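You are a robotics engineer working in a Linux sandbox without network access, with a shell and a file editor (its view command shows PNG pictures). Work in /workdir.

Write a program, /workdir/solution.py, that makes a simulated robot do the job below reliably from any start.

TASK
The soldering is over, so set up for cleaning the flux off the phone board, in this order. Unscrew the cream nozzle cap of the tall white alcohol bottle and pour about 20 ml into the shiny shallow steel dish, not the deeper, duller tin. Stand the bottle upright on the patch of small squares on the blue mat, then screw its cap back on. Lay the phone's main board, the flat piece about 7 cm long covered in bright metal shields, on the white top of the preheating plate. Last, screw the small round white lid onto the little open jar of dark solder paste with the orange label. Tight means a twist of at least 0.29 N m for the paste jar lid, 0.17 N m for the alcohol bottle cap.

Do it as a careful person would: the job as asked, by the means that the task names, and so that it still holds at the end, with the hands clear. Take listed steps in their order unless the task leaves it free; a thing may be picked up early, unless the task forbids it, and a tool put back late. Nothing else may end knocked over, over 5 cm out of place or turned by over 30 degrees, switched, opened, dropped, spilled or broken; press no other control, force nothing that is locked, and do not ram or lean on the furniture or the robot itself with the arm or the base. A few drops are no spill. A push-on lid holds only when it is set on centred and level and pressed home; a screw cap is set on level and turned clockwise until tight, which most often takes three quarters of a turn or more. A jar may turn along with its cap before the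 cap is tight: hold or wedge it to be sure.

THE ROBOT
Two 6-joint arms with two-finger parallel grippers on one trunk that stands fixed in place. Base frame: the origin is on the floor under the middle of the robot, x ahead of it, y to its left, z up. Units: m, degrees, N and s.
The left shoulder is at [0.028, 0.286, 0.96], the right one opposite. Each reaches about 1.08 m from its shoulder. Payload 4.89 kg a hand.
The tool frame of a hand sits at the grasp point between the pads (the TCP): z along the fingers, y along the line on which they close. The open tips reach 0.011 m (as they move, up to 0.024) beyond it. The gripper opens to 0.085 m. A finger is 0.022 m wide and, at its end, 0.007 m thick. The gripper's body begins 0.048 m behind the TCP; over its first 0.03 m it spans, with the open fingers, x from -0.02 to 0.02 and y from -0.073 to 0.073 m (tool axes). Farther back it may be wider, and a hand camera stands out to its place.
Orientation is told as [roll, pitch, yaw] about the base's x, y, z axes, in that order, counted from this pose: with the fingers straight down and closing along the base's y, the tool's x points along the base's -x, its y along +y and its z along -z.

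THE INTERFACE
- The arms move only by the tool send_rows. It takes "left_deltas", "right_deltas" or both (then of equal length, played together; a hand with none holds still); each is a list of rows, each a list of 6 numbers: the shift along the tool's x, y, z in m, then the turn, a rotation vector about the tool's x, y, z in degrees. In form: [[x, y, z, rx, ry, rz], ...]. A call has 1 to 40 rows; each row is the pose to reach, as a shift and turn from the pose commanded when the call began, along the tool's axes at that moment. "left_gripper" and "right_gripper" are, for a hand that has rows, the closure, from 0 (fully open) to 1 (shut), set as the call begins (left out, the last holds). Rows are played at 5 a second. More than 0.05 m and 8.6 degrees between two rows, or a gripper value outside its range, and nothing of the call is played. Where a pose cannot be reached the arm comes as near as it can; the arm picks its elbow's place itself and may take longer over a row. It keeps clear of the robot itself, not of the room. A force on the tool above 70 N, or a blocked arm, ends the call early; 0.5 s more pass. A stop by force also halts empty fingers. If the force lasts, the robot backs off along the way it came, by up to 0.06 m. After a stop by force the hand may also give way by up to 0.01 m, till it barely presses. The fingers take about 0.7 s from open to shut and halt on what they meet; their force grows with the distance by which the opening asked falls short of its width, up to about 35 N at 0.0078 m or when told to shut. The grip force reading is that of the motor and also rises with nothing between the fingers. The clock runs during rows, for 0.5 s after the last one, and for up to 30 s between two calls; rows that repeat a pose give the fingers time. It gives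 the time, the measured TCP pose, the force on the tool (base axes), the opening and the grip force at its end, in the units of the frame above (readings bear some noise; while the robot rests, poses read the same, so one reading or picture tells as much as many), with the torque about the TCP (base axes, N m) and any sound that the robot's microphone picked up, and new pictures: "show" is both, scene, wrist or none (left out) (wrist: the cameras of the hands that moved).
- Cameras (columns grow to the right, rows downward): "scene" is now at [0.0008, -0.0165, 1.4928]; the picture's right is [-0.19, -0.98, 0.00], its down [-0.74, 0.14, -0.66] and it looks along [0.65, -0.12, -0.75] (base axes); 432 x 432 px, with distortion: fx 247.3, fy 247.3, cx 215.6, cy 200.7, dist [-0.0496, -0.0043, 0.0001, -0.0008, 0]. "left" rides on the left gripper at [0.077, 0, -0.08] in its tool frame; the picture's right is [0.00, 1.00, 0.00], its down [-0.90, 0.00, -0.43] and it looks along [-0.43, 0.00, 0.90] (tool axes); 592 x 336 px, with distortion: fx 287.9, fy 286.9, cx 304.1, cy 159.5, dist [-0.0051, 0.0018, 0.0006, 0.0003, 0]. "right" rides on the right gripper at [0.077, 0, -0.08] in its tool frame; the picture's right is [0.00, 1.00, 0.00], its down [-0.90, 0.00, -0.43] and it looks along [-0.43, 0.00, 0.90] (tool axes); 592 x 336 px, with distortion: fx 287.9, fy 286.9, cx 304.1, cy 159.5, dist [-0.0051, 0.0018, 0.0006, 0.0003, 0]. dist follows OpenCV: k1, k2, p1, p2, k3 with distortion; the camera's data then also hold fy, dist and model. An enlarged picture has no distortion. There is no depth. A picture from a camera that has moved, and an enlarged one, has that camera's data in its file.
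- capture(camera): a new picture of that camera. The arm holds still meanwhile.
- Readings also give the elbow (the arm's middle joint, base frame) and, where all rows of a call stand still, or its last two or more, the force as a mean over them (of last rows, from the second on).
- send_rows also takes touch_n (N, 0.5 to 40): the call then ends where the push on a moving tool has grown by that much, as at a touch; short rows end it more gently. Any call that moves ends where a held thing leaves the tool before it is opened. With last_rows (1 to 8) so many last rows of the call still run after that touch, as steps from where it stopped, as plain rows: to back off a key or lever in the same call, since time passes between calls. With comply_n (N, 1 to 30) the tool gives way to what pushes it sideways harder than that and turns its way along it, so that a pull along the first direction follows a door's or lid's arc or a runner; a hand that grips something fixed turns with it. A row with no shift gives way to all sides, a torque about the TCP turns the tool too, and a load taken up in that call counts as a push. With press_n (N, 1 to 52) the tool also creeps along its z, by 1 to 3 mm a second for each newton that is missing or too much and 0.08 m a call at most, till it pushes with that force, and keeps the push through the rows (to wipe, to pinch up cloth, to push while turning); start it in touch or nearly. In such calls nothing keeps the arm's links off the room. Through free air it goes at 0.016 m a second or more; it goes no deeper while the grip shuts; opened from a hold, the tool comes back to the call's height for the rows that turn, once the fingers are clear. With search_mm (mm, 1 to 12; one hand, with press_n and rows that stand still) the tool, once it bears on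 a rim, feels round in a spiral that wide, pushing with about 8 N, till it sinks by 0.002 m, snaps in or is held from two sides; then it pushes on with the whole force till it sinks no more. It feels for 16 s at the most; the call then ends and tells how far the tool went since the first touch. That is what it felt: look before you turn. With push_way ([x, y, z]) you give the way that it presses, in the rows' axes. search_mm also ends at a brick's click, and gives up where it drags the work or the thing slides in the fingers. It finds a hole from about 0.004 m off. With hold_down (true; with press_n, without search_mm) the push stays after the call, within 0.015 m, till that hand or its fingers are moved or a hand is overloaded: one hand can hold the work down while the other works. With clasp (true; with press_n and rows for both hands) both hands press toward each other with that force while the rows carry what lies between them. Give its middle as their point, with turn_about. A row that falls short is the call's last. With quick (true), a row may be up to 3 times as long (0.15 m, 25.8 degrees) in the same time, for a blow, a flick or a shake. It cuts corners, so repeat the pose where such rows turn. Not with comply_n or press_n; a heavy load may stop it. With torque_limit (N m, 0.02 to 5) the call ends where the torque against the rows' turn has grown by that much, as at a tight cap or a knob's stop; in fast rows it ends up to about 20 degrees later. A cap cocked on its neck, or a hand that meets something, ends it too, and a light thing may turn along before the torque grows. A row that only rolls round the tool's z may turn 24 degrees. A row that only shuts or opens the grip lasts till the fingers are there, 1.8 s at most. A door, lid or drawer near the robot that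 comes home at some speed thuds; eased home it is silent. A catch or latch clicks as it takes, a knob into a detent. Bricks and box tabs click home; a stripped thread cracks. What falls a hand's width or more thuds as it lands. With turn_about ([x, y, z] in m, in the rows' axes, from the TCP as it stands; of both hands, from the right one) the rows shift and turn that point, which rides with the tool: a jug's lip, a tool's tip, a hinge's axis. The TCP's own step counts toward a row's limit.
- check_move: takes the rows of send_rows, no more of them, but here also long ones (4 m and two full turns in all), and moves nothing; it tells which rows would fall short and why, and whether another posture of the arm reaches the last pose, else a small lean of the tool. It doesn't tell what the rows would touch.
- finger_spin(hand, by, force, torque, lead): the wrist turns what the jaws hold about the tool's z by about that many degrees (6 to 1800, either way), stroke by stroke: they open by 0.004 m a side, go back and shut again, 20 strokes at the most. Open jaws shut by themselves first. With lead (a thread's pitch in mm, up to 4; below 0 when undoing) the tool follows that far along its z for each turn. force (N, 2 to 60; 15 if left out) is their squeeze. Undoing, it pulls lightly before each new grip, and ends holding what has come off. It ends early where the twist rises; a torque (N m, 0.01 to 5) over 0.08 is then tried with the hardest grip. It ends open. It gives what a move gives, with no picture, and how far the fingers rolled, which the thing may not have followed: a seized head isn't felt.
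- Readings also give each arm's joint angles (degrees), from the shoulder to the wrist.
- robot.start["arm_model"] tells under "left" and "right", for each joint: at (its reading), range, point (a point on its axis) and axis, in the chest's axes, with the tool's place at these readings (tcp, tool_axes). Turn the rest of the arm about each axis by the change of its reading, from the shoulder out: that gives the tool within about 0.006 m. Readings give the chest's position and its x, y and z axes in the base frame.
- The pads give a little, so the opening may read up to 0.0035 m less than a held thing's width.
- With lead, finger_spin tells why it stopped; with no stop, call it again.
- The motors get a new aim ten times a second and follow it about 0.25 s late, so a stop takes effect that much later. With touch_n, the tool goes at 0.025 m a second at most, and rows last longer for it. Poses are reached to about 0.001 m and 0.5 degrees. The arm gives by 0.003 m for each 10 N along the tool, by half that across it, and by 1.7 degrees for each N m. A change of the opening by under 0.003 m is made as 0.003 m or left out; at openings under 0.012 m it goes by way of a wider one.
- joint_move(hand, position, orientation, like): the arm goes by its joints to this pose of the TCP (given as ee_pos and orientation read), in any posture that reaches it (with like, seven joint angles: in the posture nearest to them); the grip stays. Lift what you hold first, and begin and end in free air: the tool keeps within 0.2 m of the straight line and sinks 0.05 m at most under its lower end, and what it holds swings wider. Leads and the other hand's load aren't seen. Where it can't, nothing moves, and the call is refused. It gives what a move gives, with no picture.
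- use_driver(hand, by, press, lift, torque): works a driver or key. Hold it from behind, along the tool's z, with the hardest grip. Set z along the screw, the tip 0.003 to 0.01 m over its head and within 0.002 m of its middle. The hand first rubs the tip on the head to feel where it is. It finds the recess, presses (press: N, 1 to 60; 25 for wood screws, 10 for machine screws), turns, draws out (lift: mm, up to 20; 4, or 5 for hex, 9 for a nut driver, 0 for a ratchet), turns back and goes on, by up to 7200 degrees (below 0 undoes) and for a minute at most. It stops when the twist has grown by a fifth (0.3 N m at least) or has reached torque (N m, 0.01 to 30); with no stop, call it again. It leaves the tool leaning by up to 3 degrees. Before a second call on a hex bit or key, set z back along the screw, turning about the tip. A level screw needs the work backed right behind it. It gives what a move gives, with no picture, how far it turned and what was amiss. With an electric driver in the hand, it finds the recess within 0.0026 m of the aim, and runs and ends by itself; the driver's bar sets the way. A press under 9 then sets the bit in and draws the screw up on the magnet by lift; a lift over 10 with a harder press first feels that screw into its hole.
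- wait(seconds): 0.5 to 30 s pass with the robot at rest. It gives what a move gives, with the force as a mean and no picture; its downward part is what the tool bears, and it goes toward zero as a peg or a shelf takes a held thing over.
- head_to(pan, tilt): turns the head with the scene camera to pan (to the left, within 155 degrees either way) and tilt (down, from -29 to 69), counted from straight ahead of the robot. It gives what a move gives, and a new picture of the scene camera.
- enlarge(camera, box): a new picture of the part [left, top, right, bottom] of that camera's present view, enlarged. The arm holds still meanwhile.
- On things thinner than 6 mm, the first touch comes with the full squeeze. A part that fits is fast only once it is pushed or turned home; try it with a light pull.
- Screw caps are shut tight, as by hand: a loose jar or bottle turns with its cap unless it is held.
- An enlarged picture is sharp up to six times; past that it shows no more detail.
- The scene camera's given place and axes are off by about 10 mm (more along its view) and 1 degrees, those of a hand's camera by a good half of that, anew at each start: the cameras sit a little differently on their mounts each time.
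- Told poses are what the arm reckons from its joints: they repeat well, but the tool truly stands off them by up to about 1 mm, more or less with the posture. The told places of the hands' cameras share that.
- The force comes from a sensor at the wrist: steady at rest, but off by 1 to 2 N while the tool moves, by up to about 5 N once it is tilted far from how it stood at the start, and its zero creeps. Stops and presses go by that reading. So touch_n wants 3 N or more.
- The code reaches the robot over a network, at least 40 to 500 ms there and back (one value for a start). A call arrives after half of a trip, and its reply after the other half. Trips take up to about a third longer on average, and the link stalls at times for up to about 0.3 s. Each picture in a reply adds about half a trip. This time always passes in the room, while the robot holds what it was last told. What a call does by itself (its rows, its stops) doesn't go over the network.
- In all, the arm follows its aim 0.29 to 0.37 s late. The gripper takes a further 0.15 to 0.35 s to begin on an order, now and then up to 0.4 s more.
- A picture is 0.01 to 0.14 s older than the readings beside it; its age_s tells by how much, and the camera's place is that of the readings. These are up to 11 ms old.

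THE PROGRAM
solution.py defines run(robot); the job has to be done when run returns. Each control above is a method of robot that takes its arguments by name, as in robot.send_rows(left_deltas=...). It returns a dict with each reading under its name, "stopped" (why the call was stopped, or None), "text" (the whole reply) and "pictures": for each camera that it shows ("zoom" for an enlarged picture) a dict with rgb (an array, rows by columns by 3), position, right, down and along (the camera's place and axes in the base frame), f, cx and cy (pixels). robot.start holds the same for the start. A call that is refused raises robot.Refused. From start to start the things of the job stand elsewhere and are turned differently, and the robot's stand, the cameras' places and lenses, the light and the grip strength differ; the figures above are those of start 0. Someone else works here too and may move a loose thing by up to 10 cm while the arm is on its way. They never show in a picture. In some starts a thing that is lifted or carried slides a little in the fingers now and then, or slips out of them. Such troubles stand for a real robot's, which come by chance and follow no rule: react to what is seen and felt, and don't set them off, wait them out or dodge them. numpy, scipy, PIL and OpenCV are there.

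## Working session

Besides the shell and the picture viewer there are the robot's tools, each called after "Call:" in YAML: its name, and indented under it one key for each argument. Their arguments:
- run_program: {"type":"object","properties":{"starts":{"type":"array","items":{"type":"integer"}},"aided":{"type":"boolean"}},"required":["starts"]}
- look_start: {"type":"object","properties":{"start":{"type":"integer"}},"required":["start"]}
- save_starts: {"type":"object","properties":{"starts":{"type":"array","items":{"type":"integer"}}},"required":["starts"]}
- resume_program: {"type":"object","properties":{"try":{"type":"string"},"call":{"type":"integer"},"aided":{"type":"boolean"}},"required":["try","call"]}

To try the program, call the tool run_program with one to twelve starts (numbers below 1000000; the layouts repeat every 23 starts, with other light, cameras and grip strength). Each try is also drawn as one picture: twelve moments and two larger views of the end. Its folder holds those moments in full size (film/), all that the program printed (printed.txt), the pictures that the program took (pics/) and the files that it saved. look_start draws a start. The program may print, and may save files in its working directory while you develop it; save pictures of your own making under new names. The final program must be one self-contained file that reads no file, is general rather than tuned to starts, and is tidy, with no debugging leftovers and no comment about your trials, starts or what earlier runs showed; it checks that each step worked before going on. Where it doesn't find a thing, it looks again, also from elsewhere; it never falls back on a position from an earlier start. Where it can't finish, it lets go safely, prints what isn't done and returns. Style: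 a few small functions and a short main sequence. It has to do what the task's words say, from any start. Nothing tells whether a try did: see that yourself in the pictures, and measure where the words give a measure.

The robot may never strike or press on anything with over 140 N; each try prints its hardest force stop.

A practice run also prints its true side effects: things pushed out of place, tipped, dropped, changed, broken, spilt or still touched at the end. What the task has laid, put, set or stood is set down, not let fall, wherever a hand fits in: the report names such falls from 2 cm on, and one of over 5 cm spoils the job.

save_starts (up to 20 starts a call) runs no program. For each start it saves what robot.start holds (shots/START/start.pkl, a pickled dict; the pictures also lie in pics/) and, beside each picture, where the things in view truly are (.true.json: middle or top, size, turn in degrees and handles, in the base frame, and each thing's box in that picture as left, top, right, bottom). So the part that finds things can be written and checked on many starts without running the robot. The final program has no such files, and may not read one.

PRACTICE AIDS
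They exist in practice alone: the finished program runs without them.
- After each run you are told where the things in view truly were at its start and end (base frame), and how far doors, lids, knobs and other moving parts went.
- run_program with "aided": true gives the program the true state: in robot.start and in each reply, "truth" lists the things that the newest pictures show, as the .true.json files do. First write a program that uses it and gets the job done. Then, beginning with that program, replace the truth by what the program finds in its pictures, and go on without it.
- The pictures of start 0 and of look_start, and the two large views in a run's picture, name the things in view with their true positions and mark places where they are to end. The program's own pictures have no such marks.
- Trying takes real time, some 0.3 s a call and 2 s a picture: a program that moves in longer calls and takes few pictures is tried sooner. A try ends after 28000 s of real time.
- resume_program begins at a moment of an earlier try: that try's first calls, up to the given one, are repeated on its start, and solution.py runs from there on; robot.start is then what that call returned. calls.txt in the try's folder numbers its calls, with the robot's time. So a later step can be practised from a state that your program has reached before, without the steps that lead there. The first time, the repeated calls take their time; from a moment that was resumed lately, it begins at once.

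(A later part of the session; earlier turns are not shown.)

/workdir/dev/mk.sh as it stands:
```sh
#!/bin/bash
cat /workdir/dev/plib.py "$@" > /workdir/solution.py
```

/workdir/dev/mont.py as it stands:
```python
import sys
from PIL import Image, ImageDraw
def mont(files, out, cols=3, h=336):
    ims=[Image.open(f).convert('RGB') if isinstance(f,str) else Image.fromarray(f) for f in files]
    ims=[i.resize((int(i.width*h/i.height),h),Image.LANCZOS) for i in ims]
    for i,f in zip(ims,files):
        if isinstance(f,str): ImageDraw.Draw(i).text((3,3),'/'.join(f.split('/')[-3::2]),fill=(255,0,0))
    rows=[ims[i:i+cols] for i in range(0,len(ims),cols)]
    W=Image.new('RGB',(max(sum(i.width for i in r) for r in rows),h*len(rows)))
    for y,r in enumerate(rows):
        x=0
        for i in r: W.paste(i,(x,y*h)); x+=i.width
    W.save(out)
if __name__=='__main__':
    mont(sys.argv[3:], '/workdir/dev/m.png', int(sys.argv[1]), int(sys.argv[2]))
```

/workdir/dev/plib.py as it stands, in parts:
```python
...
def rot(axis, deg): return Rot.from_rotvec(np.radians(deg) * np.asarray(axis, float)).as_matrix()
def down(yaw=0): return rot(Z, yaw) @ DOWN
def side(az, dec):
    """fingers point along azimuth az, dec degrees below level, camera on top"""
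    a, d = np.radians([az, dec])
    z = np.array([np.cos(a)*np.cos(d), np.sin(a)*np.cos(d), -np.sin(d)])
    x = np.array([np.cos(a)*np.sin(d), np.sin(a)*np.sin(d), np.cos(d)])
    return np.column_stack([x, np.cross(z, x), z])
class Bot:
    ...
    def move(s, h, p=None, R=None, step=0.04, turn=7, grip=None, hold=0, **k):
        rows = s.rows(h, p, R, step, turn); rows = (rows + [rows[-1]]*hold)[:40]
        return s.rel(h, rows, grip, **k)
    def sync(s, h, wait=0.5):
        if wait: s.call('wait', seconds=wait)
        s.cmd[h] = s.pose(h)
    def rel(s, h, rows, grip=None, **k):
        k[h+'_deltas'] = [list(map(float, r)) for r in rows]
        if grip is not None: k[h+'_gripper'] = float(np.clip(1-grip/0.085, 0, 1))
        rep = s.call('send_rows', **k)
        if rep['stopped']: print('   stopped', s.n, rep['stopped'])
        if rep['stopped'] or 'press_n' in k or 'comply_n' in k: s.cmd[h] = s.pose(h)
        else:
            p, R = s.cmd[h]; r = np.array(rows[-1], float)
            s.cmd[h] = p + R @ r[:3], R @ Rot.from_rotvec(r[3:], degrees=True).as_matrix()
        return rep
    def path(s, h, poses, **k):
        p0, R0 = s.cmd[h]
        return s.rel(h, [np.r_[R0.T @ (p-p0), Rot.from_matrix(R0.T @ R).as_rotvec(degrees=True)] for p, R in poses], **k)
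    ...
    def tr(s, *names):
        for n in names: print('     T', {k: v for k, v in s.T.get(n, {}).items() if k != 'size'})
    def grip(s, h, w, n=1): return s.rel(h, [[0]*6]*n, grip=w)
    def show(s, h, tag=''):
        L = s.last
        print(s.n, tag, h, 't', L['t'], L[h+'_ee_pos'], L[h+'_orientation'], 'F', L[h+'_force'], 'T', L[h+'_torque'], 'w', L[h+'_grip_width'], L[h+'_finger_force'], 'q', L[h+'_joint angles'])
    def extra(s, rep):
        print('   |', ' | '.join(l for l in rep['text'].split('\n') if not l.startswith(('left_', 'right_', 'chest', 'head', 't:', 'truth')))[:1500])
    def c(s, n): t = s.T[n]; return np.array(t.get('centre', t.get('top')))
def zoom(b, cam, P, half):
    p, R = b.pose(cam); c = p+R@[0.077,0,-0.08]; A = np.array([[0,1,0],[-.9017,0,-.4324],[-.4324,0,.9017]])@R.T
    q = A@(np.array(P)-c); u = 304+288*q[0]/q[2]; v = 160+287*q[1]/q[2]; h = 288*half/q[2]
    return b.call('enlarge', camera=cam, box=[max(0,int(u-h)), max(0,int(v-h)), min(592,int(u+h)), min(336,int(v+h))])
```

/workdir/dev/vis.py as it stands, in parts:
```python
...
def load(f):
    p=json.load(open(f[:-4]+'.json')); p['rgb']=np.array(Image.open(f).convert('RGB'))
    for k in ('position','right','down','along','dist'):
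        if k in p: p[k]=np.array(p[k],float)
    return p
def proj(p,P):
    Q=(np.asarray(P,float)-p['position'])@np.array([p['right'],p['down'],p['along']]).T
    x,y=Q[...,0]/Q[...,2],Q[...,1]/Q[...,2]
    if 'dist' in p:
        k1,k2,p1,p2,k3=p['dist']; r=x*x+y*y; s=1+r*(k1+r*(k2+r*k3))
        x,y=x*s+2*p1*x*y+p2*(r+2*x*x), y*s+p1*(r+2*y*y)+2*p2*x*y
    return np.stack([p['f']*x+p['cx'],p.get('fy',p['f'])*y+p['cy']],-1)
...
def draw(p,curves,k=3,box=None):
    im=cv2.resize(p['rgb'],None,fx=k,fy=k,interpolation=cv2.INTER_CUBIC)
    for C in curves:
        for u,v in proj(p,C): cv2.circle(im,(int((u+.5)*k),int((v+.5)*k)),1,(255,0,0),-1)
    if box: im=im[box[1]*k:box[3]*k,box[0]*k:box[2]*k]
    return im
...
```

```bash
cd /workdir/runs/; cd $(ls -d 0* | tail -1); pwd; head -n 26 printed.txt | sed 's/ q \[.*//'; cd /workdir/dev; cat > d3.py <<'E'
from vis import *
F=sorted(glob.glob('../runs/008_start0/pics/*zoom.png'))
ims=[]
for f in F[:3]:
    p=load(f); g=np.array([[0.55+x,0.15,1.0+z] for x in np.arange(-0.1,0.101,0.01) for z in np.arange(-0.02,0.141,0.01)])
    im=draw(p,[g],k=2)
    for P in ([0.55,0.15,1.0],[0.6,0.15,1.05],[0.5,0.15,1.05],[0.6,0.15,1.1],[0.5,0.15,1.1]):
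        u,v=proj(p,P); cv2.circle(im,(int(2*u+1),int(2*v+1)),3,(0,255,0),-1)
    ims.append(im[:,200:984])
ims+=[F[3]]+sorted(glob.glob('../runs/008_start0/pics/*left.png'))[1:4:2]
mont(ims,'m.png',3,480)
E
python3 d3.py
```

```text
/workdir/runs/008_start0
   stopped 13 stopped in row 24 (left hand): the force on the tool changed by as much as was asked; the commanded pose now lies on the row's line, as far along as the tool got
13 0.085 left t 28.2 [0.4607, 0.12, 0.7711] [0.3, 0.1, -89.9] F [-1.1, -0.5, 1.0] T [0.06, -0.13, 0.01] w 0.0852 0.1
14 0.085 left t 29.4 [0.4598, 0.1201, 0.7714] [0.2, 0.1, -89.9] F [-0.1, -0.5, 0.4] T [0.05, -0.04, -0.01] w 0.0852 0.5
   stopped 16 stopped in row 24 (left hand): the force on the tool changed by as much as was asked; the commanded pose now lies on the row's line, as far along as the tool got
16 0.07 left t 36.7 [0.4608, 0.1202, 0.7694] [-0.1, -0.1, -89.9] F [-0.3, -0.9, 1.3] T [0.12, 0.0, 0.0] w 0.0704 0.1
17 0.07 left t 38.0 [0.4609, 0.1202, 0.7694] [-0.1, -0.2, -89.9] F [-0.3, -0.4, 1.0] T [0.06, 0.02, 0.01] w 0.0704 0.0
   stopped 19 stopped in row 19 (left hand): the force on the tool changed by as much as was asked; the commanded pose now lies on the row's line, as far along as the tool got
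19 0.05 left t 44.1 [0.4593, 0.1192, 0.7741] [-0.1, -0.2, -89.9] F [-0.1, -0.4, 0.8] T [0.05, -0.04, 0.01] w 0.0504 0.0
20 0.05 left t 45.4 [0.4593, 0.1192, 0.7741] [-0.1, -0.2, -89.9] F [0.1, 0.0, 0.7] T [-0.02, 0.0, 0.01] w 0.0504 0.4
   stopped 22 stopped in row 17 (left hand): the force on the tool changed by as much as was asked; the commanded pose now lies on the row's line, as far along as the tool got
22 0.036 left t 51.2 [0.4606, 0.1202, 0.7761] [0.0, 0.3, -90.3] F [-0.5, -0.6, 0.6] T [0.05, -0.07, 0.0] w 0.0364 0.1
23 0.036 left t 52.5 [0.4606, 0.1202, 0.7761] [0.0, 0.3, -90.3] F [-0.4, -0.4, 0.2] T [0.05, -0.05, 0.0] w 0.0364 0.0
   stopped 25 stopped in row 17 (left hand): the force on the tool changed by as much as was asked; the commanded pose now lies on the row's line, as far along as the tool got
25 0.025 left t 58.2 [0.4594, 0.1204, 0.7769] [0.0, 0.0, -89.9] F [-0.2, -0.2, 1.1] T [-0.01, -0.03, -0.01] w 0.0252 0.1
26 0.025 left t 59.5 [0.4595, 0.1204, 0.7769] [0.0, 0.0, -89.9] F [0.3, -0.1, 0.7] T [-0.01, 0.03, 0.01] w 0.0252 0.0
31  left t 68.7 [0.52, 0.1398, 0.7777] [0.0, 0.0, -89.9] F [0.2, -0.2, 0.6] T [0.0, 0.01, 0.01] w 0.0352 34.6
32  left t 70.6 [0.5199, 0.1398, 0.8203] [0.0, 0.0, -89.9] F [-0.2, -0.4, -0.2] T [0.05, -0.03, 0.0] w 0.0352 34.3
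     T {'name': 'paste jar lid', 'centre': [0.52, 0.14, 0.799], 'yaw': -90.0, 'tilt': 0, 'foot_top_z': [0.796, 0.803]}
33  left t 72.9 [0.5321, 0.0816, 0.8202] [0.0, 0.0, -89.9] F [0.1, 0.4, 0.1] T [-0.08, 0.02, 0.0] w 0.0352 34.5
     T {'name': 'paste jar lid', 'centre': [0.532, 0.082, 0.799], 'yaw': -90.0, 'tilt': 0, 'foot_top_z': [0.795, 0.803]}
   stopped 34 stopped in row 16 (left hand): the force on the tool changed by as much as was asked; the commanded pose now lies on the row's line, as far along as the tool got
34  left t 77.1 [0.532, 0.0816, 0.806] [0.0, 0.0, -89.9] F [-0.5, -0.7, 0.7] T [0.08, -0.09, -0.01] w 0.0352 34.0
     T {'name': 'paste jar lid', 'centre': [0.532, 0.082, 0.785], 'yaw': -90.0, 'tilt': 0, 'foot_top_z': [0.781, 0.789]}
   | left joints allow a turn about the tool's z of: [100.0, -240.0] | stopped in row 16 (left hand): the force on the tool changed by as much as was asked; the commanded pose now lies on the row's line, as far along as the tool got
36  left t 80.2 [0.5323, 0.0814, 0.8056] [-0.1, 0.1, -119.9] F [-1.7, 0.5, 7.0] T [0.06, 0.06, 0.03] w 0.0352 34.0
     T {'name': 'paste jar lid', 'centre': [0.532, 0.082, 0.784], 'yaw': -120.0, 'tilt': 0, 'foot_top_z': [0.781, 0.788]}
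```

View /workdir/dev/m.png

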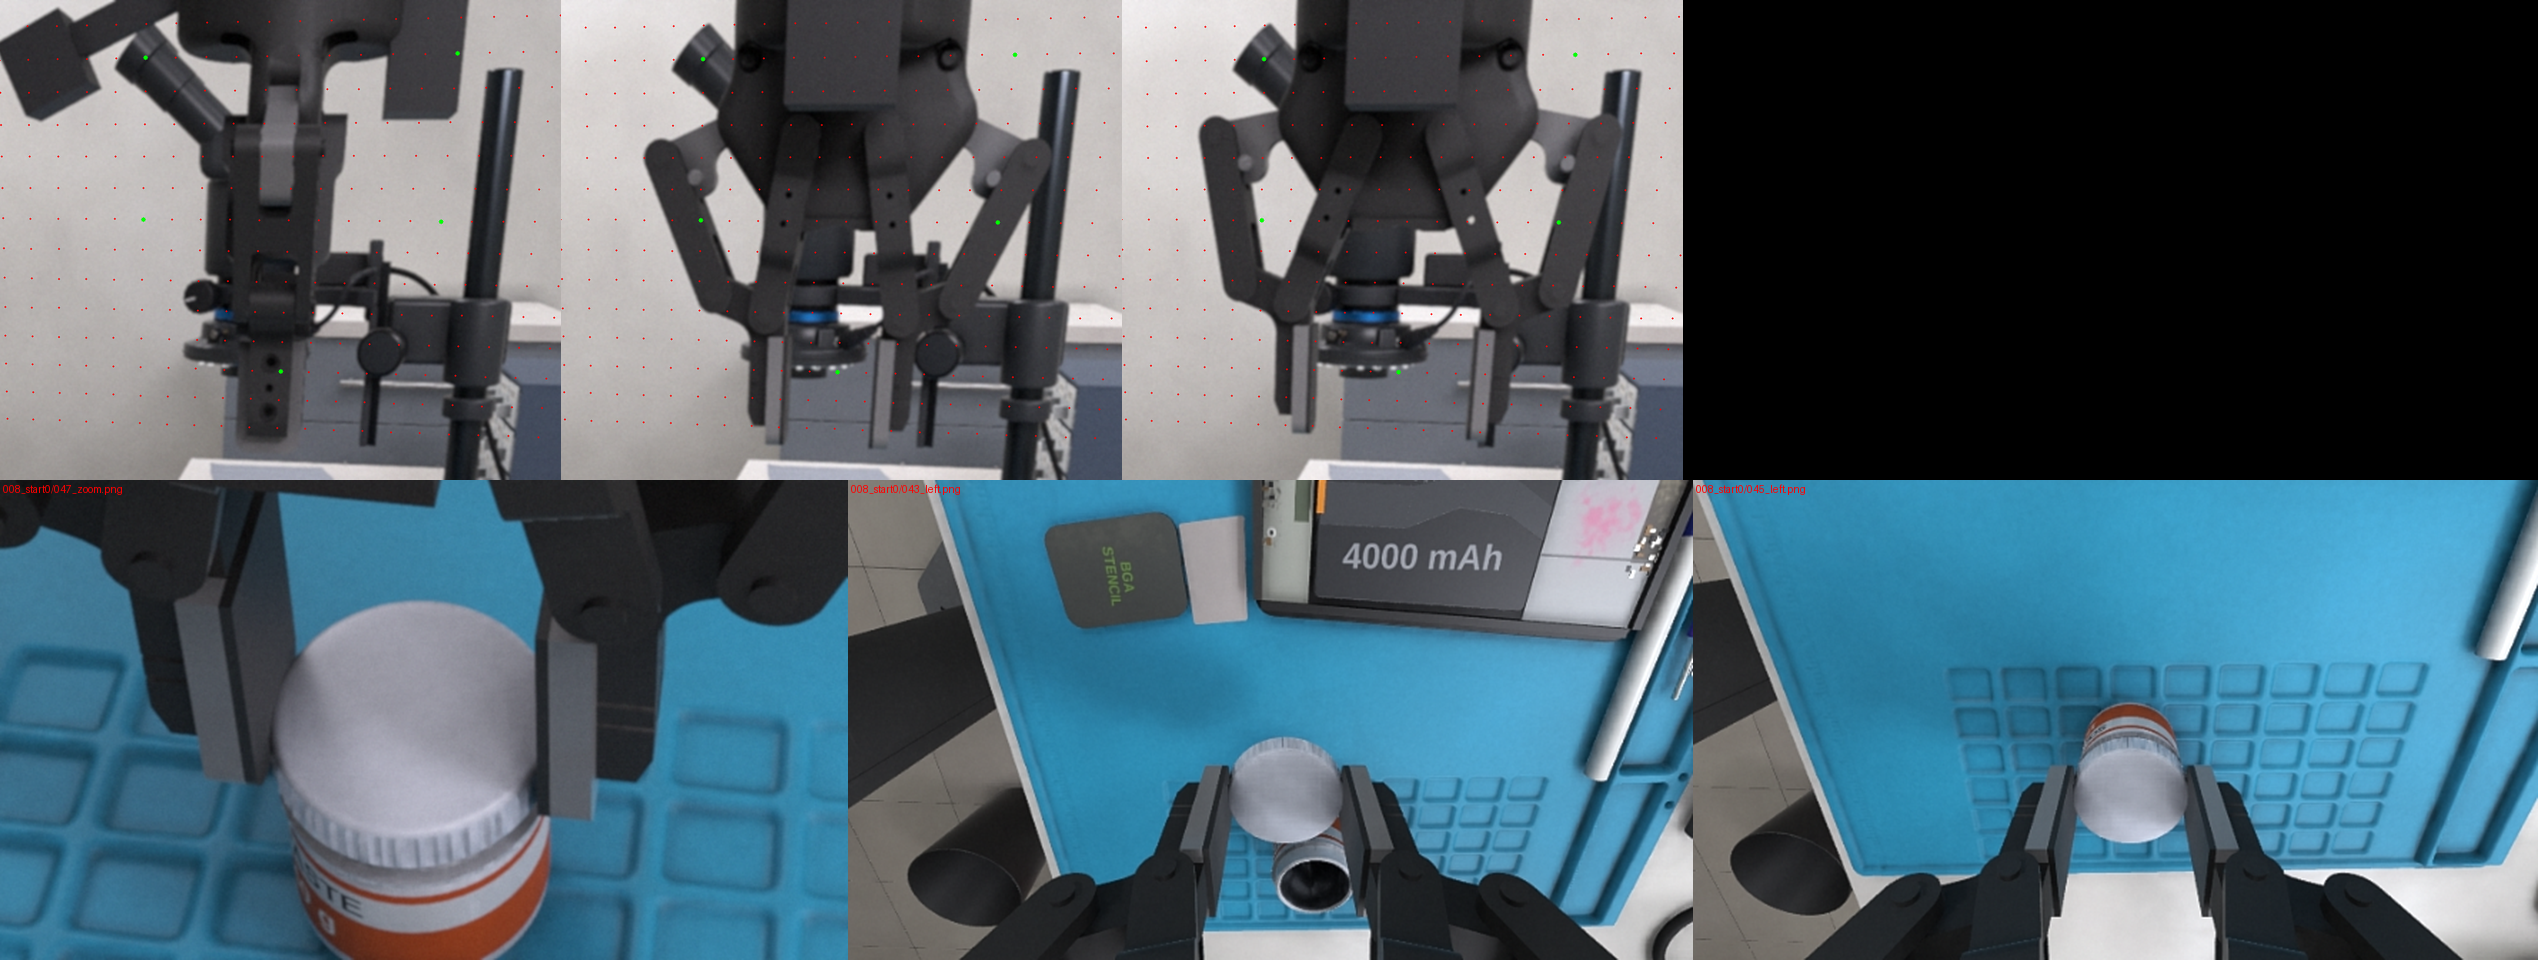

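```bash
cd /workdir/dev; python3 - <<'E'
s=open('plib.py').read()
s=s.replace(", 'q', L[h+'_joint angles'])",")").replace("print('   stopped', s.n, rep['stopped'])","print('   stopped', s.n, rep['stopped'][:130])")
s=s.replace("for n in names: print('     T', {k: v for k, v in s.T.get(n, {}).items() if k != 'size'})","print('     T', [[v for k, v in s.T.get(n, {}).items() if k not in ('size','name','foot_top_z')] for n in names])")
open('plib.py','w').write(s)
E
cat > p6.py <<'E'
def run(robot):
    b = Bot(robot); b.sync('left')
    for press in (8, 8, 8, 20, 35, 45):
        b.grip('left', 0.045); b.sync('left')
        b.rel('left', [[0,0,0,0,0,-a] for a in range(20,121,20)])
        b.grip('left', 0)
        for k in range(2):
            r = b.rel('left', [[0,0,0,0,0,0]]*4+[[0,0,0,0,0,a] for a in range(3,61,3)], press_n=press, torque_limit=0.4, show='wrist'); b.show('left', press); b.tr('paste jar lid', 'solder paste jar')
            if r['stopped']: b.extra(r); return
E
./mk.sh p6.py
```

```text
(no output)
```

Call:
resume_program:
  try: "008_start0"
  call: 38
  aided: true

```text
start 0: the program ran to its end; ended at 178 s after 30 calls; force stops 0; side effects: paste jar/cap is still touched; picture: runs/009_start0/film.png
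truly, at the start (base frame, m): alcohol bottle middle [0.468, -0.113, 0.803], turned 81.0 degrees; steel dipping dish middle [0.625, -0.109, 0.764], turned -157.0 degrees; mat screw grid top [0.549, 0.074, 0.753], turned -90.0 degrees; phone main board middle [0.57, -0.258, 0.751], turned -22.0 degrees; preheating plate top top [0.805, -0.16, 0.829], turned -90.0 degrees; solder paste jar middle [0.532, 0.082, 0.768], turned -82.0 degrees; scrap shield middle [0.655, -0.274, 0.755], turned 0.0 degrees; scrap tin middle [0.655, -0.26, 0.768], turned -90.0 degrees; phone battery middle [0.567, 0.22, 0.76], turned -91.0 degrees; opened phone middle [0.579, 0.218, 0.757], turned -91.0 degrees; paste jar lid middle [0.52, 0.14, 0.757], turned -90.0 degrees; marker pen middle [0.653, 0.172, 0.757], turned -1.0 degrees; scrap shield middle [0.643, -0.253, 0.755], turned -120.0 degrees; marker pen cap middle [0.653, 0.222, 0.757], turned -1.0 degrees; scrap shield middle [0.667, -0.253, 0.755], turned 120.0 degrees; purple screwdriver middle [0.671, 0.203, 0.757], turned 2.0 degrees
truly, at the end (base frame, m): alcohol bottle middle [0.468, -0.113, 0.803], turned 81.0 degrees; steel dipping dish middle [0.625, -0.109, 0.764], turned -157.0 degrees; mat screw grid top [0.549, 0.074, 0.753], turned -90.0 degrees; phone main board middle [0.57, -0.258, 0.751], turned -22.0 degrees; solder paste jar middle [0.534, 0.08, 0.769], turned -49.0 degrees; paste jar lid middle [0.534, 0.08, 0.782], turned 52.0 degrees; plastic pry pick middle [0.495, 0.2, 0.753], turned -90.0 degrees; stencil case middle [0.462, 0.2, 0.754], turned -90.0 degrees; opened phone middle [0.579, 0.218, 0.757], turned -91.0 degrees; phone battery middle [0.567, 0.22, 0.76], turned -91.0 degrees; alcohol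 bottle cap middle [0.468, -0.113, 0.865], turned 81.0 degrees; marker pen middle [0.653, 0.172, 0.757], turned -1.0 degrees; marker pen cap middle [0.653, 0.222, 0.757], turned -1.0 degrees; purple screwdriver middle [0.671, 0.203, 0.757], turned 2.0 degrees; tweezers arm middle [0.677, 0.211, 0.757], turned to -0.0 degrees (shut 0.0, open 3.0); tweezers middle [0.677, 0.218, 0.754], turned -177.0 degrees
truly, parts that move: preheating plate switch turns from 0 (shut) to 44 (open) degrees: -0 at the start, -0 to -0 on the way, -0 at the end; plate temperature dial turns from 0 (shut) to 270 (open) degrees: 0 at the start, 0 to 0 on the way, 0 at the end; tweezers arm turns from 0 (shut) to 3 (open) degrees: -0 at the start, -0 to -0 on the way, -0 at the end
6 8 left t 100.7 [0.5323, 0.0812, 0.8009] [0.2, 0.1, -119.9] F [0.5, 0.0, 6.7] T [0.03, -0.1, 0.04] w 0.036 34.9
     T [[[0.532, 0.081, 0.783], 119.0, 0], [[0.532, 0.081, 0.768], -91.0, 0]]
7 8 left t 106.5 [0.5324, 0.0813, 0.8001] [0.4, 0.3, -179.8] F [0.1, -1.7, 8.7] T [-0.05, 0.03, 0.03] w 0.036 34.4
     T [[[0.532, 0.081, 0.783], 59.0, 0], [[0.532, 0.081, 0.768], -95.0, 0]]
12 8 left t 119.5 [0.5325, 0.0808, 0.7964] [-0.1, 0.0, -119.9] F [-1.5, -0.2, 7.5] T [0.03, 0.03, 0.03] w 0.036 35.2
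     T [[[0.532, 0.081, 0.782], 0.0, 0], [[0.532, 0.081, 0.768], -108.0, 0]]
13 8 left t 125.3 [0.5321, 0.081, 0.7964] [-0.1, 0.2, -179.9] F [-2.0, -0.1, 7.0] T [0.0, 0.0, 0.04] w 0.036 35.0
     T [[[0.532, 0.081, 0.782], -60.0, 0], [[0.532, 0.081, 0.768], -168.0, 0]]
18 8 left t 138.6 [0.5326, 0.0815, 0.7925] [0.2, -0.1, -119.7] F [-1.0, 0.6, 6.7] T [0.05, 0.04, 0.05] w 0.0352 35.6
     T [[[0.532, 0.081, 0.782], -120.0, 0], [[0.532, 0.081, 0.768], 133.0, 0]]
19 8 left t 144.5 [0.5325, 0.0812, 0.7925] [0.3, 0.0, -179.7] F [0.0, -1.9, 8.1] T [-0.03, -0.02, 0.07] w 0.0352 34.6
     T [[[0.532, 0.081, 0.782], 180.0, 0], [[0.532, 0.081, 0.768], 73.0, 0]]
24 20 left t 159.2 [0.5331, 0.08, 0.7892] [0.3, -0.1, -119.9] F [-2.7, -0.6, 20.9] T [-0.08, 0.14, 0.09] w 0.0356 34.3
     T [[[0.533, 0.079, 0.782], 120.0, 0], [[0.533, 0.079, 0.768], 19.0, 0]]
25 20 left t 166.8 [0.5325, 0.0808, 0.7889] [0.1, 0.3, -179.7] F [-2.6, -0.9, 21.4] T [0.06, 0.13, 0.07] w 0.0356 34.6
     T [[[0.532, 0.081, 0.782], 60.0, 0], [[0.532, 0.081, 0.768], -41.0, 0]]
   stopped 30 stopped in row 10 (left hand): the torque grew by the amount asked; the commanded pose is now the measured one
30 35 left t 178.2 [0.534, 0.0802, 0.7767] [0.1, -0.5, -72.4] F [-1.0, -0.2, 2.1] T [-0.05, 0.0, -0.01] w 0.0352 34.8
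     T [[[0.534, 0.08, 0.782], 52.0, 0], [[0.534, 0.08, 0.769], -49.0, 0]]
   | left joints allow a turn about the tool's z of: [120.0, -220.0] | stopped in row 10 (left hand): the torque grew by the amount asked; the commanded pose is now the measured one
```

```bash
cd /workdir/runs/; cd $(ls -d 0* | tail -1); pwd; head -n 12 printed.txt
```

```text
/workdir/runs/009_start0
6 8 left t 100.7 [0.5323, 0.0812, 0.8009] [0.2, 0.1, -119.9] F [0.5, 0.0, 6.7] T [0.03, -0.1, 0.04] w 0.036 34.9
     T [[[0.532, 0.081, 0.783], 119.0, 0], [[0.532, 0.081, 0.768], -91.0, 0]]
7 8 left t 106.5 [0.5324, 0.0813, 0.8001] [0.4, 0.3, -179.8] F [0.1, -1.7, 8.7] T [-0.05, 0.03, 0.03] w 0.036 34.4
     T [[[0.532, 0.081, 0.783], 59.0, 0], [[0.532, 0.081, 0.768], -95.0, 0]]
12 8 left t 119.5 [0.5325, 0.0808, 0.7964] [-0.1, 0.0, -119.9] F [-1.5, -0.2, 7.5] T [0.03, 0.03, 0.03] w 0.036 35.2
     T [[[0.532, 0.081, 0.782], 0.0, 0], [[0.532, 0.081, 0.768], -108.0, 0]]
13 8 left t 125.3 [0.5321, 0.081, 0.7964] [-0.1, 0.2, -179.9] F [-2.0, -0.1, 7.0] T [0.0, 0.0, 0.04] w 0.036 35.0
     T [[[0.532, 0.081, 0.782], -60.0, 0], [[0.532, 0.081, 0.768], -168.0, 0]]
18 8 left t 138.6 [0.5326, 0.0815, 0.7925] [0.2, -0.1, -119.7] F [-1.0, 0.6, 6.7] T [0.05, 0.04, 0.05] w 0.0352 35.6
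     T [[[0.532, 0.081, 0.782], -120.0, 0], [[0.532, 0.081, 0.768], 133.0, 0]]
19 8 left t 144.5 [0.5325, 0.0812, 0.7925] [0.3, 0.0, -179.7] F [0.0, -1.9, 8.1] T [-0.03, -0.02, 0.07] w 0.0352 34.6
     T [[[0.532, 0.081, 0.782], 180.0, 0], [[0.532, 0.081, 0.768], 73.0, 0]]
```

```bash
cd /workdir/dev; cat > p7.py <<'E'
NAMES = ['alcohol bottle','alcohol bottle cap','steel dipping dish','phone main board','solder paste jar','paste jar lid']
class Log(Bot):
    def __init__(s, robot): s.log = []; s.shots = []; s.tag = ''; super().__init__(robot)
    def call(s, name, **k):
        rep = super().call(name, **k)
        s.log.append(dict(n=s.n, name=name, tag=s.tag, **{a: v for a, v in rep.items() if a not in ('pictures','text')}))
        if 'sound' in rep['text'] or 'heard' in rep['text']: print(s.n, s.tag, end=''); s.extra(rep)
        return rep
def reach(w): return -0.0332+np.sqrt(0.0573**2-(w/2-0.0065)**2)
def natural(h, P, dec):
    s = 1 if h == 'right' else -1; d = np.array(P[:2])-[0.06, -0.42*s]
    return np.degrees(np.arctan2(d[1], d[0])+s*np.arccos((0.127+0.25*np.cos(np.radians(dec)))/np.linalg.norm(d)))
def hd(az): return np.array([np.cos(np.radians(az)), np.sin(np.radians(az)), 0])
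def at(P, z): return np.array([P[0], P[1], z])
def tq(b, h): return np.mean([b.call('wait', seconds=0.5)[h+'_torque'][2] for i in range(3)])
def screw(b, C, z, yc, w, limit, n=8, first=True, span=45):
    for k in range(n):
        if k or not first:
            b.grip('left', w+0.009); b.move('left', at(C, z), down(yc+span), turn=8); b.grip('left', 0)
        t0 = tq(b, 'left')
        r = b.rel('left', [[0]*6]*2+[[0,0,0,0,0,a] for a in np.linspace(0, 2*span, 31)[1:]], press_n=6, torque_limit=limit); b.show('left', 'screw')
        t = tq(b, 'left')-t0; b.sync('left', 0)
        z = b.cmd['left'][0][2]; C = b.cmd['left'][0]*0+at(C, 0); print('    torque', round(t, 3))
        b.move('left', at(C, z)); b.show('left', 'relax')
        if r['stopped']: return True
def run(robot):
    b = Log(robot)
    try: job(b)
    finally: pickle.dump(b.log, open('log.pkl', 'wb'))
def job(b):
    G = b.c('mat screw grid'); PL = b.c('preheating plate top'); DEC = 24
    b.tag = 'survey'
    b.move('left', [0.52, 0.28, 1.05], down(-90), show='wrist')
    b.move('right', [0.6, -0.05, 1.04], side(180, 64.4) @ rot(Z, 180) if 0 else side(0, 64.4), show='wrist')
    b.tag = 'to bottle'
    B = b.c('alcohol bottle'); az = natural('right', B, DEC) - (18 if B[0]-G[0] > 0.05 else 0); R = side(az, DEC); f = hd(az)
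    b.move('right', at(B-0.1*f, 0.98), down(az-180)); b.move('right', at(B-0.1*f, 0.92), R, show='wrist')
    for i in range(3):
        B = b.c('alcohol bottle'); b.move('right', at(B-0.07*f, 0.92)); b.move('right', at(B-0.07*f, 0.83), grip=0.065, show='wrist')
        if np.linalg.norm(B-b.c('alcohol bottle')) < 0.003: break
        print('bottle moved'); b.move('right', at(B-0.07*f, 0.92))
    b.tag = 'grasp bottle'
    b.move('right', at(B-0.008*f, 0.806), step=0.015); b.grip('right', 0); b.show('right'); b.call('capture', camera='right')
    yc = az-180; b.tag = 'unscrew'
    b.move('left', at(B, 0.98), down(yc), grip=0.036); b.move('left', at(B, 0.92), step=0.02, show='wrist')
    z = 0.870
    for k in range(8):
        b.move('left', at(B, z), down(yc-45), step=0.012); b.grip('left', 0); z += 0.0007
        b.move('left', at(B, z), down(yc+45), turn=6, show='wrist'); b.show('left', 'unscrew'); b.tr('alcohol bottle cap', 'alcohol bottle')
        r = b.move('left', at(B, z+0.008), step=0.001, touch_n=4)
        if not r['stopped']: break
        b.move('left', at(B, z)); b.grip('left', 0.033)
    zoff = z; b.tag = 'lift cap'
    b.move('left', at(B, 0.92), step=0.015, show='wrist'); b.show('left'); b.tr('alcohol bottle cap')
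    b.call('capture', camera='scene'); D = b.c('steel dipping dish'); b.tag = 'cap away'
    al = natural('left', D+[0,0.2,0], 25); V = D-0.2*hd(al)
    b.move('left', at(B+0.1*f, 0.95), down(yc)); b.move('left', at(V, 0.95), side(al, 25), show='wrist')
    b.tag = 'lift bottle'; p0, R0 = b.cmd['right']; lip0 = at(B, 0.856)+0.009*f
    b.move('right', p0+0.045*Z, step=0.015, show='wrist'); b.tr('alcohol bottle')
    D = b.c('steel dipping dish'); ap = natural('right', D, DEC)-10; g = hd(ap)
    def pose(th):
        Q = rot(np.cross(Z, g), th) @ rot(Z, ap-az); t = np.radians(th)
        lip = at(D, 0.795+max(0.106*np.cos(t), 0)+0.0105*np.sin(t)) - 0.008*g
        return lip+Q@(p0-lip0), Q@R0
    b.move('right', *pose(0), step=0.025, show='wrist'); b.tr('alcohol bottle')
    b.move('left', at(V, 0.83), show='wrist'); b.tag = 'pour'
    D = b.c('steel dipping dish'); b.move('right', *pose(0), step=0.025)
    b.path('right', [pose(t) for t in range(5, 61, 5)], show='wrist'); b.tr('alcohol bottle'); zoom(b, 'left', D, 0.04)
    for th in (70, 75, 80, 83, 86):
        b.path('right', [pose(th-2), pose(th-1), pose(th)]); b.call('wait', seconds=2); zoom(b, 'left', D, 0.04)
    b.path('right', [pose(t) for t in range(84, -1, -6)], show='wrist'); b.tr('alcohol bottle')
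    b.tag = 'stand'; b.move('left', at(V, 0.98)); b.move('left', [0.52, G[1]+0.2, 1.0], down(-90), show='both')
    J = b.c('solder paste jar'); S = G+[0.06 if J[0] < G[0] else -0.06, -0.02 if J[1] > G[1]-0.01 else 0.0, 0]
    a2 = natural('right', S, DEC)-15; f2 = hd(a2); yc = a2-180
    b.move('right', at(S-0.008*f2, 0.853), side(a2, DEC), step=0.025, show='wrist'); b.tr('alcohol bottle')
    b.move('right', at(S-0.008*f2, 0.82), step=0.01); b.move('right', at(S-0.008*f2, 0.80), step=0.001, touch_n=4, show='wrist'); b.show('right'); b.tr('alcohol bottle')
    b.tag = 'recap'; B = b.c('alcohol bottle')
    b.move('left', at(B, 0.96), down(yc+45)); b.move('left', at(B, 0.90), step=0.02, show='wrist'); b.tr('alcohol bottle cap', 'alcohol bottle')
    b.move('left', at(B, 0.865), step=0.001, touch_n=4); b.show('left', zoff); b.call('capture', camera='right'); b.tr('alcohol bottle cap')
    screw(b, B, 0, yc, 0.0245, 0.26); b.call('capture', camera='right'); b.tr('alcohol bottle cap', 'alcohol bottle')
    b.grip('left', 0.04); b.move('left', at(B, 0.96), step=0.02); b.move('left', [0.52, G[1]+0.2, 1.0], down(-90))
    b.grip('right', 0.065); b.move('right', at(S-0.07*f2, 0.84), step=0.015); b.move('right', at(S-0.12*f2, 0.98))
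    b.tag = 'to board'; b.move('right', at(b.c('phone main board'), 1.0), down(0), show='wrist')
    for i in range(3):
        P = b.c('phone main board'); y = (b.T['phone main board']['yaw']+90+90) % 180-90
        b.move('right', at(P, 0.93), down(y), grip=0.052); b.move('right', at(P, 0.83), show='wrist')
        if np.linalg.norm(P-b.c('phone main board')) < 0.003: break
        print('board moved')
    b.tag = 'board'; b.move('right', at(P, 0.78), step=0.015); b.move('right', at(P, 0.765), step=0.001, touch_n=4); b.sync('right')
    b.move('right', b.cmd['right'][0]+Z*(reach(0.04)-reach(0.052)+0.0001)); b.grip('right', 0); b.show('right', 'board')
    b.move('right', at(P, 0.79), step=0.006, show='wrist'); b.tr('phone main board')
    b.move('right', at(P, 0.875), step=0.02); b.move('right', at(PL, 0.875), down(0), step=0.03, show='wrist'); b.tr('phone main board'); b.show('right')
    b.move('right', at(PL, 0.845), step=0.001, touch_n=4); b.show('right'); b.grip('right', 0.055); b.move('right', at(PL, 0.92), step=0.02, show='wrist'); b.tr('phone main board')
    b.move('right', [0.55, -0.25, 0.98], down(-90))
    b.tag = 'to lid'; b.call('capture', camera='left')
    for i in range(3):
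        L = b.c('paste jar lid'); y = np.degrees(np.arctan2(*(B-L)[1::-1])); y = (y+200) % 360-200
        b.move('left', at(L, 0.95), down(y), grip=0.048); b.move('left', at(L, 0.83), show='wrist')
        if np.linalg.norm(L-b.c('paste jar lid')) < 0.003: break
        print('lid moved')
    b.tag = 'lid'; b.move('left', at(L, 0.7772), step=0.012); b.grip('left', 0); b.show('left')
    b.move('left', at(L, 0.825), step=0.012, show='wrist'); b.tr('paste jar lid')
    J = b.c('solder paste jar'); y = np.degrees(np.arctan2(*(B-J)[1::-1])); y = max((y+270) % 360-270, -150)
    b.move('left', at(L, 0.92)); b.move('left', at(J, 0.92), down(y+30), show='wrist'); J = b.c('solder paste jar')
    b.move('left', at(J, 0.82), step=0.02, show='wrist'); b.tr('paste jar lid', 'solder paste jar')
    b.move('left', at(J, 0.80), step=0.001, touch_n=4); b.show('left')
    screw(b, J, 0, y, 0.0355, 0.3, n=2, span=30); b.tag = 'lift jar'
    p = b.cmd['left'][0]; b.move('left', p+0.025*Z, step=0.008, show='wrist'); b.tr('paste jar lid', 'solder paste jar')
    W = at([min(B[0]-0.11, J[0]) if J[0] < B[0] else max(B[0]+0.11, J[0]), J[1]], p[2]+0.04); a3 = 90; f3 = hd(a3)
    b.move('left', W, step=0.02); b.move('left', W, down(-90+40), show='wrist'); b.tr('paste jar lid', 'solder paste jar')
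    b.move('right', at(W-0.08*f3, 0.93), side(a3, 22)); b.move('right', at(W-0.08*f3, 0.82), grip=0.055, show='wrist')
    b.move('right', at(W-0.011*f3, W[2]-0.043), step=0.012, show='wrist'); b.grip('right', 0); b.show('right'); b.show('left'); b.tag = 'tighten'
    b.call('enlarge', camera='scene', box=[120, 150, 260, 290])
    screw(b, W, 0, -90, 0.0355, 0.42, span=40); b.call('capture', camera='right'); b.tr('paste jar lid', 'solder paste jar')
    b.grip('right', 0.055); b.move('right', at(W-0.08*f3, 0.83), step=0.015); b.move('right', at(W-0.15*f3, 0.95)); b.tag = 'jar back'
    b.move('left', W, down(y)); b.move('left', at(J, 0.815), step=0.02); b.move('left', at(J, 0.79), step=0.001, touch_n=4); b.grip('left', 0.05)
    b.move('left', at(J, 0.96), step=0.02, show='wrist'); b.tr('paste jar lid', 'solder paste jar')
E
./mk.sh p7.py
```

```text
(no output)
```

Call:
run_program:
  starts: [0]
  aided: true

```text
start 0: the program ran to its end; ended at 404 s after 233 calls; force stops 3, the hardest at 88 N; side effects: pressed on the robot itself with the arm or base; picture: runs/010_start0/film.png
truly, at the start (base frame, m): alcohol bottle middle [0.468, -0.113, 0.803], turned 81.0 degrees; steel dipping dish middle [0.625, -0.109, 0.764], turned -157.0 degrees; mat screw grid top [0.549, 0.074, 0.753], turned -90.0 degrees; phone main board middle [0.57, -0.258, 0.751], turned -22.0 degrees; preheating plate top top [0.805, -0.16, 0.829], turned -90.0 degrees; solder paste jar middle [0.532, 0.082, 0.768], turned -82.0 degrees; scrap shield middle [0.655, -0.274, 0.755], turned 0.0 degrees; scrap tin middle [0.655, -0.26, 0.768], turned -90.0 degrees; phone battery middle [0.567, 0.22, 0.76], turned -91.0 degrees; opened phone middle [0.579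, 0.218, 0.757], turned -91.0 degrees; paste jar lid middle [0.52, 0.14, 0.757], turned -90.0 degrees; marker pen middle [0.653, 0.172, 0.757], turned -1.0 degrees; scrap shield middle [0.643, -0.253, 0.755], turned -120.0 degrees; marker pen cap middle [0.653, 0.222, 0.757], turned -1.0 degrees; scrap shield middle [0.667, -0.253, 0.755], turned 120.0 degrees; purple screwdriver middle [0.671, 0.203, 0.757], turned 2.0 degrees
truly, at the end (base frame, m): alcohol bottle middle [0.468, -0.113, 0.803], turned 81.0 degrees; steel dipping dish middle [0.625, -0.109, 0.764], turned -157.0 degrees; mat screw grid top [0.549, 0.074, 0.753], turned -90.0 degrees; phone main board middle [0.57, -0.258, 0.751], turned -22.0 degrees; preheating plate top top [0.805, -0.16, 0.829], turned -90.0 degrees; solder paste jar middle [0.53, 0.083, 0.768], turned -83.0 degrees; alcohol bottle cap middle [0.468, -0.113, 0.865], turned 81.0 degrees; paste jar lid middle [0.52, 0.14, 0.757], turned -90.0 degrees; plastic pry pick middle [0.495, 0.2, 0.753], turned -90.0 degrees; phone battery middle [0.567, 0.22, 0.76], turned -91.0 degrees; stencil case middle [0.462, 0.2, 0.754], turned -90.0 degrees; opened phone middle [0.579, 0.218, 0.757], turned -91.0 degrees; marker pen middle [0.653, 0.172, 0.757], turned -1.0 degrees; plate temperature dial middle [0.72, -0.184, 0.779], turned to 0.0 degrees (shut 0.0, open 270.0); marker pen cap middle [0.653, 0.222, 0.757], turned -1.0 degrees; purple screwdriver middle [0.671, 0.203, 0.757], turned 2.0 degrees
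truly, parts that move: plate temperature dial turns from 0 (shut) to 270 (open) degrees: 0 at the start, 0 to 0 on the way, 0 at the end; preheating plate switch turns from 0 (shut) to 44 (open) degrees: -0 at the start, -0 to -0 on the way, -0 at the end; tweezers arm turns from 0 (shut) to 3 (open) degrees: -0 at the start, -0 to -0 on the way, -0 at the end
5887, -0.087, 0.9596] [3.6, -4.2, -109.8] F [1.3, -1.1, 0.3] T [0.01, -0.01, -0.03] w 0.0 24.4
    torque -0.17
186 relax left t 319.0 [0.5778, -0.0685, 0.9642] [5.0, -5.8, -110.1] F [8.2, -43.1, 3.8] T [-0.65, -0.16, 0.19] w 0.0 24.7
     T [[[0.52, 0.14, 0.757], -90.0, 0], [[0.532, 0.082, 0.768], -82.0, 0]]
     T [[[0.52, 0.14, 0.757], -90.0, 0], [[0.532, 0.082, 0.768], -82.0, 0]]
   stopped 191 stopped in row 3 (right hand): the arm was blocked (forearm on something outside); the commanded pose is now the measured one
193  right t 333.8 [0.5776, 0.0708, 0.9568] [11.9, 51.8, -157.4] F [-0.9, -0.2, -1.7] T [0.05, -0.28, -0.02] w 0.0 25.3
193  left t 333.8 [0.6235, -0.0555, 0.9748] [0.1, 0.0, -50.3] F [0.1, -0.1, -0.4] T [0.01, 0.01, 0.0] w 0.0 24.9
198 screw left t 345.2 [0.6238, -0.0557, 0.9007] [0.0, 0.1, -130.1] F [0.1, 0.0, 0.5] T [0.0, 0.01, 0.01] w 0.0 25.2
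    torque 0.01
   stopped 202 stopped in row 4 (right hand): the force on the tool passed its limit at 72 N (the readings are from after the stop) (hand on the 
202 relax left t 350.6 [0.5949, 0.0291, 0.8983] [-4.5, 2.9, -127.3] F [2.0, -3.3, -0.9] T [0.27, 0.18, 0.02] w 0.0 25.0
   stopped 203 stopped in row 1 (left hand): the arm was blocked (forearm on the other arm); the commanded pose is now the measured one
   stopped 204 stopped in row 10 (left hand): the arm was blocked (forearm on the other arm); the commanded pose is now the measured one
209 screw left t 361.1 [0.5941, 0.0707, 0.8931] [-3.0, 1.0, -72.5] F [-0.2, -0.3, 0.0] T [0.05, -0.02, 0.0] w 0.0 17.9
    torque 0.0
213 relax left t 365.9 [0.5808, 0.0799, 0.8941] [-3.5, 1.9, -72.5] F [10.8, -10.2, 0.9] T [0.73, 0.7, 0.03] w 0.0 17.8
   stopped 214 stopped in row 1 (left hand): the arm was blocked (forearm on the other arm); the commanded pose is now the measured one
   stopped 220 stopped in row 11 (left hand): the torque grew by the amount asked; the commanded pose is now the measured one
220 screw left t 378.0 [0.5669, 0.0765, 0.8727] [3.2, 1.9, -69.1] F [0.1, -1.8, 0.7] T [0.12, -0.04, 0.02] w 0.0 26.4
    torque -0.013
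224 relax left t 382.8 [0.5768, 0.0803, 0.872] [3.6, 1.8, -68.8] F [-1.7, -6.4, -1.0] T [0.32, -0.18, 0.26] w 0.0 26.6
     T [[[0.52, 0.14, 0.757], -90.0, 0], [[0.532, 0.082, 0.768], -82.0, 0]]
   stopped 231 stopped in row 18 (left hand): the force on the tool changed by as much as was asked; the commanded pose now lies on the row's lin
     T [[[0.52, 0.14, 0.757], -90.0, 0], [[0.53, 0.083, 0.768], -83.0, 0]]
```

```bash
cd /workdir/runs/; cd $(ls -d 0* | tail -1); pwd; ls; cut -c1-170 printed.txt | grep -v "changed by as much" | head -n 60
```

```text
/workdir/runs/010_start0
calls.txt
film
film.png
log.pkl
pics
printed.txt
solution.py
8  right t 19.8 [0.6008, -0.0784, 0.8698] [3.6, 37.1, -163.0] F [-2.0, -0.5, -0.6] T [0.07, -0.27, 0.02] w 0.0 28.6
14 unscrew left t 29.6 [0.4811, -0.0166, 0.9962] [0.1, 0.1, -47.0] F [-0.9, -0.3, -0.4] T [0.03, -0.12, 0.0] w 0.0 26.8
     T [[[0.468, -0.113, 0.865], 81.0, 0], [[0.468, -0.113, 0.803], 81.0, 0]]
16  left t 34.0 [0.4806, -0.0166, 1.045] [0.1, 0.1, -47.1] F [-0.2, -0.4, 0.5] T [0.06, -0.02, -0.02] w 0.0 26.0
     T [[[0.468, -0.113, 0.865], 81.0, 0]]
     T [[[0.468, -0.113, 0.803], 81.0, 0]]
     T [[[0.468, -0.113, 0.803], 81.0, 0]]
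     T [[[0.468, -0.113, 0.803], 81.0, 0]]
     T [[[0.468, -0.113, 0.803], 81.0, 0]]
     T [[[0.468, -0.113, 0.803], 81.0, 0]]
46  right t 94.2 [0.6284, -0.0542, 0.8415] [1.4, 37.1, -162.9] F [-0.9, -0.2, -0.8] T [0.04, -0.18, -0.01] w 0.0 28.0
     T [[[0.468, -0.113, 0.803], 81.0, 0]]
     T [[[0.468, -0.113, 0.865], 81.0, 0], [[0.468, -0.113, 0.803], 81.0, 0]]
49 0.8707 left t 107.1 [0.6235, -0.0819, 1.0242] [-13.6, 31.5, 8.0] F [1.2, -0.1, 0.2] T [0.09, 0.13, 0.0] w 0.0 25.5
     T [[[0.468, -0.113, 0.865], 81.0, 0]]
54 screw left t 118.5 [0.596, -0.0999, 0.9754] [-32.1, -11.4, -74.6] F [2.6, -0.5, 1.0] T [0.05, 0.11, 0.03] w 0.0 25.8
    torque 0.033
58 relax left t 123.2 [0.5736, -0.1039, 0.9768] [-31.6, -11.9, -74.4] F [12.7, -6.3, 1.8] T [-0.07, -0.08, 0.12] w 0.0 25.5
65 screw left t 134.6 [0.5739, -0.1041, 0.9749] [0.6, -0.7, -50.0] F [12.2, -7.4, 4.6] T [-0.08, -0.28, -0.06] w 0.0 27.7
    torque 0.05
69 relax left t 139.4 [0.5738, -0.1041, 0.9748] [0.5, -0.7, -50.0] F [12.0, -7.5, 5.0] T [-0.1, -0.3, -0.06] w 0.0 26.4
76 screw left t 150.5 [0.576, -0.1061, 0.9755] [0.1, -0.3, -53.5] F [9.2, -5.4, 4.7] T [-0.14, -0.08, -0.02] w 0.0 26.1
    torque 0.04
80 relax left t 155.3 [0.576, -0.1062, 0.9755] [0.1, -0.3, -53.6] F [9.3, -5.4, 4.6] T [-0.12, -0.09, -0.01] w 0.0 26.4
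87 screw left t 166.2 [0.5765, -0.1057, 0.9754] [0.1, -0.2, -52.0] F [9.0, -4.5, 4.5] T [-0.12, -0.25, -0.03] w 0.0 25.1
    torque 0.063
91 relax left t 171.0 [0.5766, -0.1057, 0.9755] [0.1, -0.2, -52.0] F [9.1, -4.6, 4.8] T [-0.12, -0.25, -0.04] w 0.0 25.4
98 screw left t 182.1 [0.5769, -0.1054, 0.9743] [0.0, 0.0, -52.2] F [9.3, -5.0, 5.9] T [-0.11, -0.22, -0.01] w 0.0 25.0
    torque 0.083
102 relax left t 186.9 [0.5769, -0.1054, 0.9744] [0.0, 0.0, -52.2] F [9.5, -4.9, 5.8] T [-0.13, -0.23, -0.02] w 0.0 25.2
109 screw left t 197.8 [0.5768, -0.1054, 0.9739] [-0.1, 0.1, -52.1] F [10.2, -5.1, 5.6] T [-0.1, -0.23, -0.02] w 0.0 24.9
    torque 0.083
113 relax left t 202.6 [0.5768, -0.1053, 0.974] [-0.1, 0.1, -52.1] F [10.3, -4.8, 5.6] T [-0.14, -0.2, -0.03] w 0.0 24.8
120 screw left t 213.9 [0.5767, -0.1053, 0.9737] [0.0, 0.2, -51.5] F [11.6, -4.9, 5.9] T [-0.03, -0.22, -0.04] w 0.0 28.2
    torque 0.063
124 relax left t 218.7 [0.5767, -0.1053, 0.9736] [-0.1, 0.2, -51.5] F [11.5, -4.7, 5.7] T [-0.09, -0.22, -0.04] w 0.0 28.5
131 screw left t 230.4 [0.5768, -0.1056, 0.9737] [0.3, 0.0, -52.7] F [11.7, -5.1, 5.5] T [-0.07, -0.13, -0.04] w 0.0 28.2
    torque 0.073
135 relax left t 235.2 [0.5768, -0.1056, 0.9737] [0.3, 0.0, -52.7] F [11.5, -5.1, 5.3] T [-0.08, -0.16, -0.04] w 0.0 27.7
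     T [[[0.468, -0.113, 0.865], 81.0, 0], [[0.468, -0.113, 0.803], 81.0, 0]]
   stopped 142 stopped in row 3 (right hand): the force on the tool passed its limit at 75 N (the readings are from after the stop) (hand on the 
150 board right t 257.2 [0.6311, -0.0423, 0.8727] [-0.6, 37.2, -162.8] F [-4.8, 2.3, -0.9] T [-0.24, -0.6, -0.3] w 0.0 22.3
     T [[[0.57, -0.258, 0.751], -22.0, 0]]
     T [[[0.57, -0.258, 0.751], -22.0, 0]]
153  right t 260.7 [0.6314, -0.042, 0.8726] [-0.7, 37.3, -162.8] F [-5.2, 1.8, -0.5] T [-0.2, -0.63, -0.29] w 0.0 22.5
154  right t 262.3 [0.6324, -0.0418, 0.8721] [-0.5, 37.3, -162.8] F [-1.3, 0.0, -1.1] T [0.02, -0.23, -0.04] w 0.0 22.4
     T [[[0.57, -0.258, 0.751], -22.0, 0]]
162  left t 272.6 [0.5822, -0.1208, 0.9942] [0.4, -0.7, -56.0] F [-0.1, 0.7, 0.6] T [-0.09, -0.01, -0.01] w 0.0 27.9
     T [[[0.52, 0.14, 0.757], -90.0, 0]]
     T [[[0.52, 0.14, 0.757], -90.0, 0], [[0.532, 0.082, 0.768], -82.0, 0]]
167  left t 284.9 [0.6322, -0.1521, 1.018] [0.0, -0.8, -32.6] F [-0.1, -0.4, 0.3] T [0.04, -0.02, 0.01] w 0.0 27.7
171 screw left t 296.1 [0.6324, -0.1529, 0.9467] [0.6, -0.2, -92.5] F [0.5, 0.0, 0.6] T [0.0, 0.07, 0.02] w 0.0 28.3
    torque 0.003
   stopped 175 stopped in row 4 (left hand): the force on the tool passed its limit at 88 N (the readings are from after the stop) (hand on the o
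175 relax left t 301.3 [0.6064, -0.1021, 0.9534] [2.3, -2.8, -92.9] F [-0.7, 0.6, 0.0] T [-0.04, -0.06, 0.01] w 0.0004 0.0
   stopped 182 stopped in row 13 (left hand): the torque grew by the amount asked; the commanded pose is now the measured one
182 screw left t 314.0 [0.5887, -0.087, 0.9596] [3.6, -4.2, -109.8] F [1.3, -1.1, 0.3] T [0.01, -0.01, -0.03] w 0.0 24.4
    torque -0.17
186 relax left t 319.0 [0.5778, -0.0685, 0.9642] [5.0, -5.8, -110.1] F [8.2, -43.1, 3.8] T [-0.65, -0.16, 0.19] w 0.0 24.7
     T [[[0.52, 0.14, 0.757], -90.0, 0], [[0.532, 0.082, 0.768], -82.0, 0]]
```

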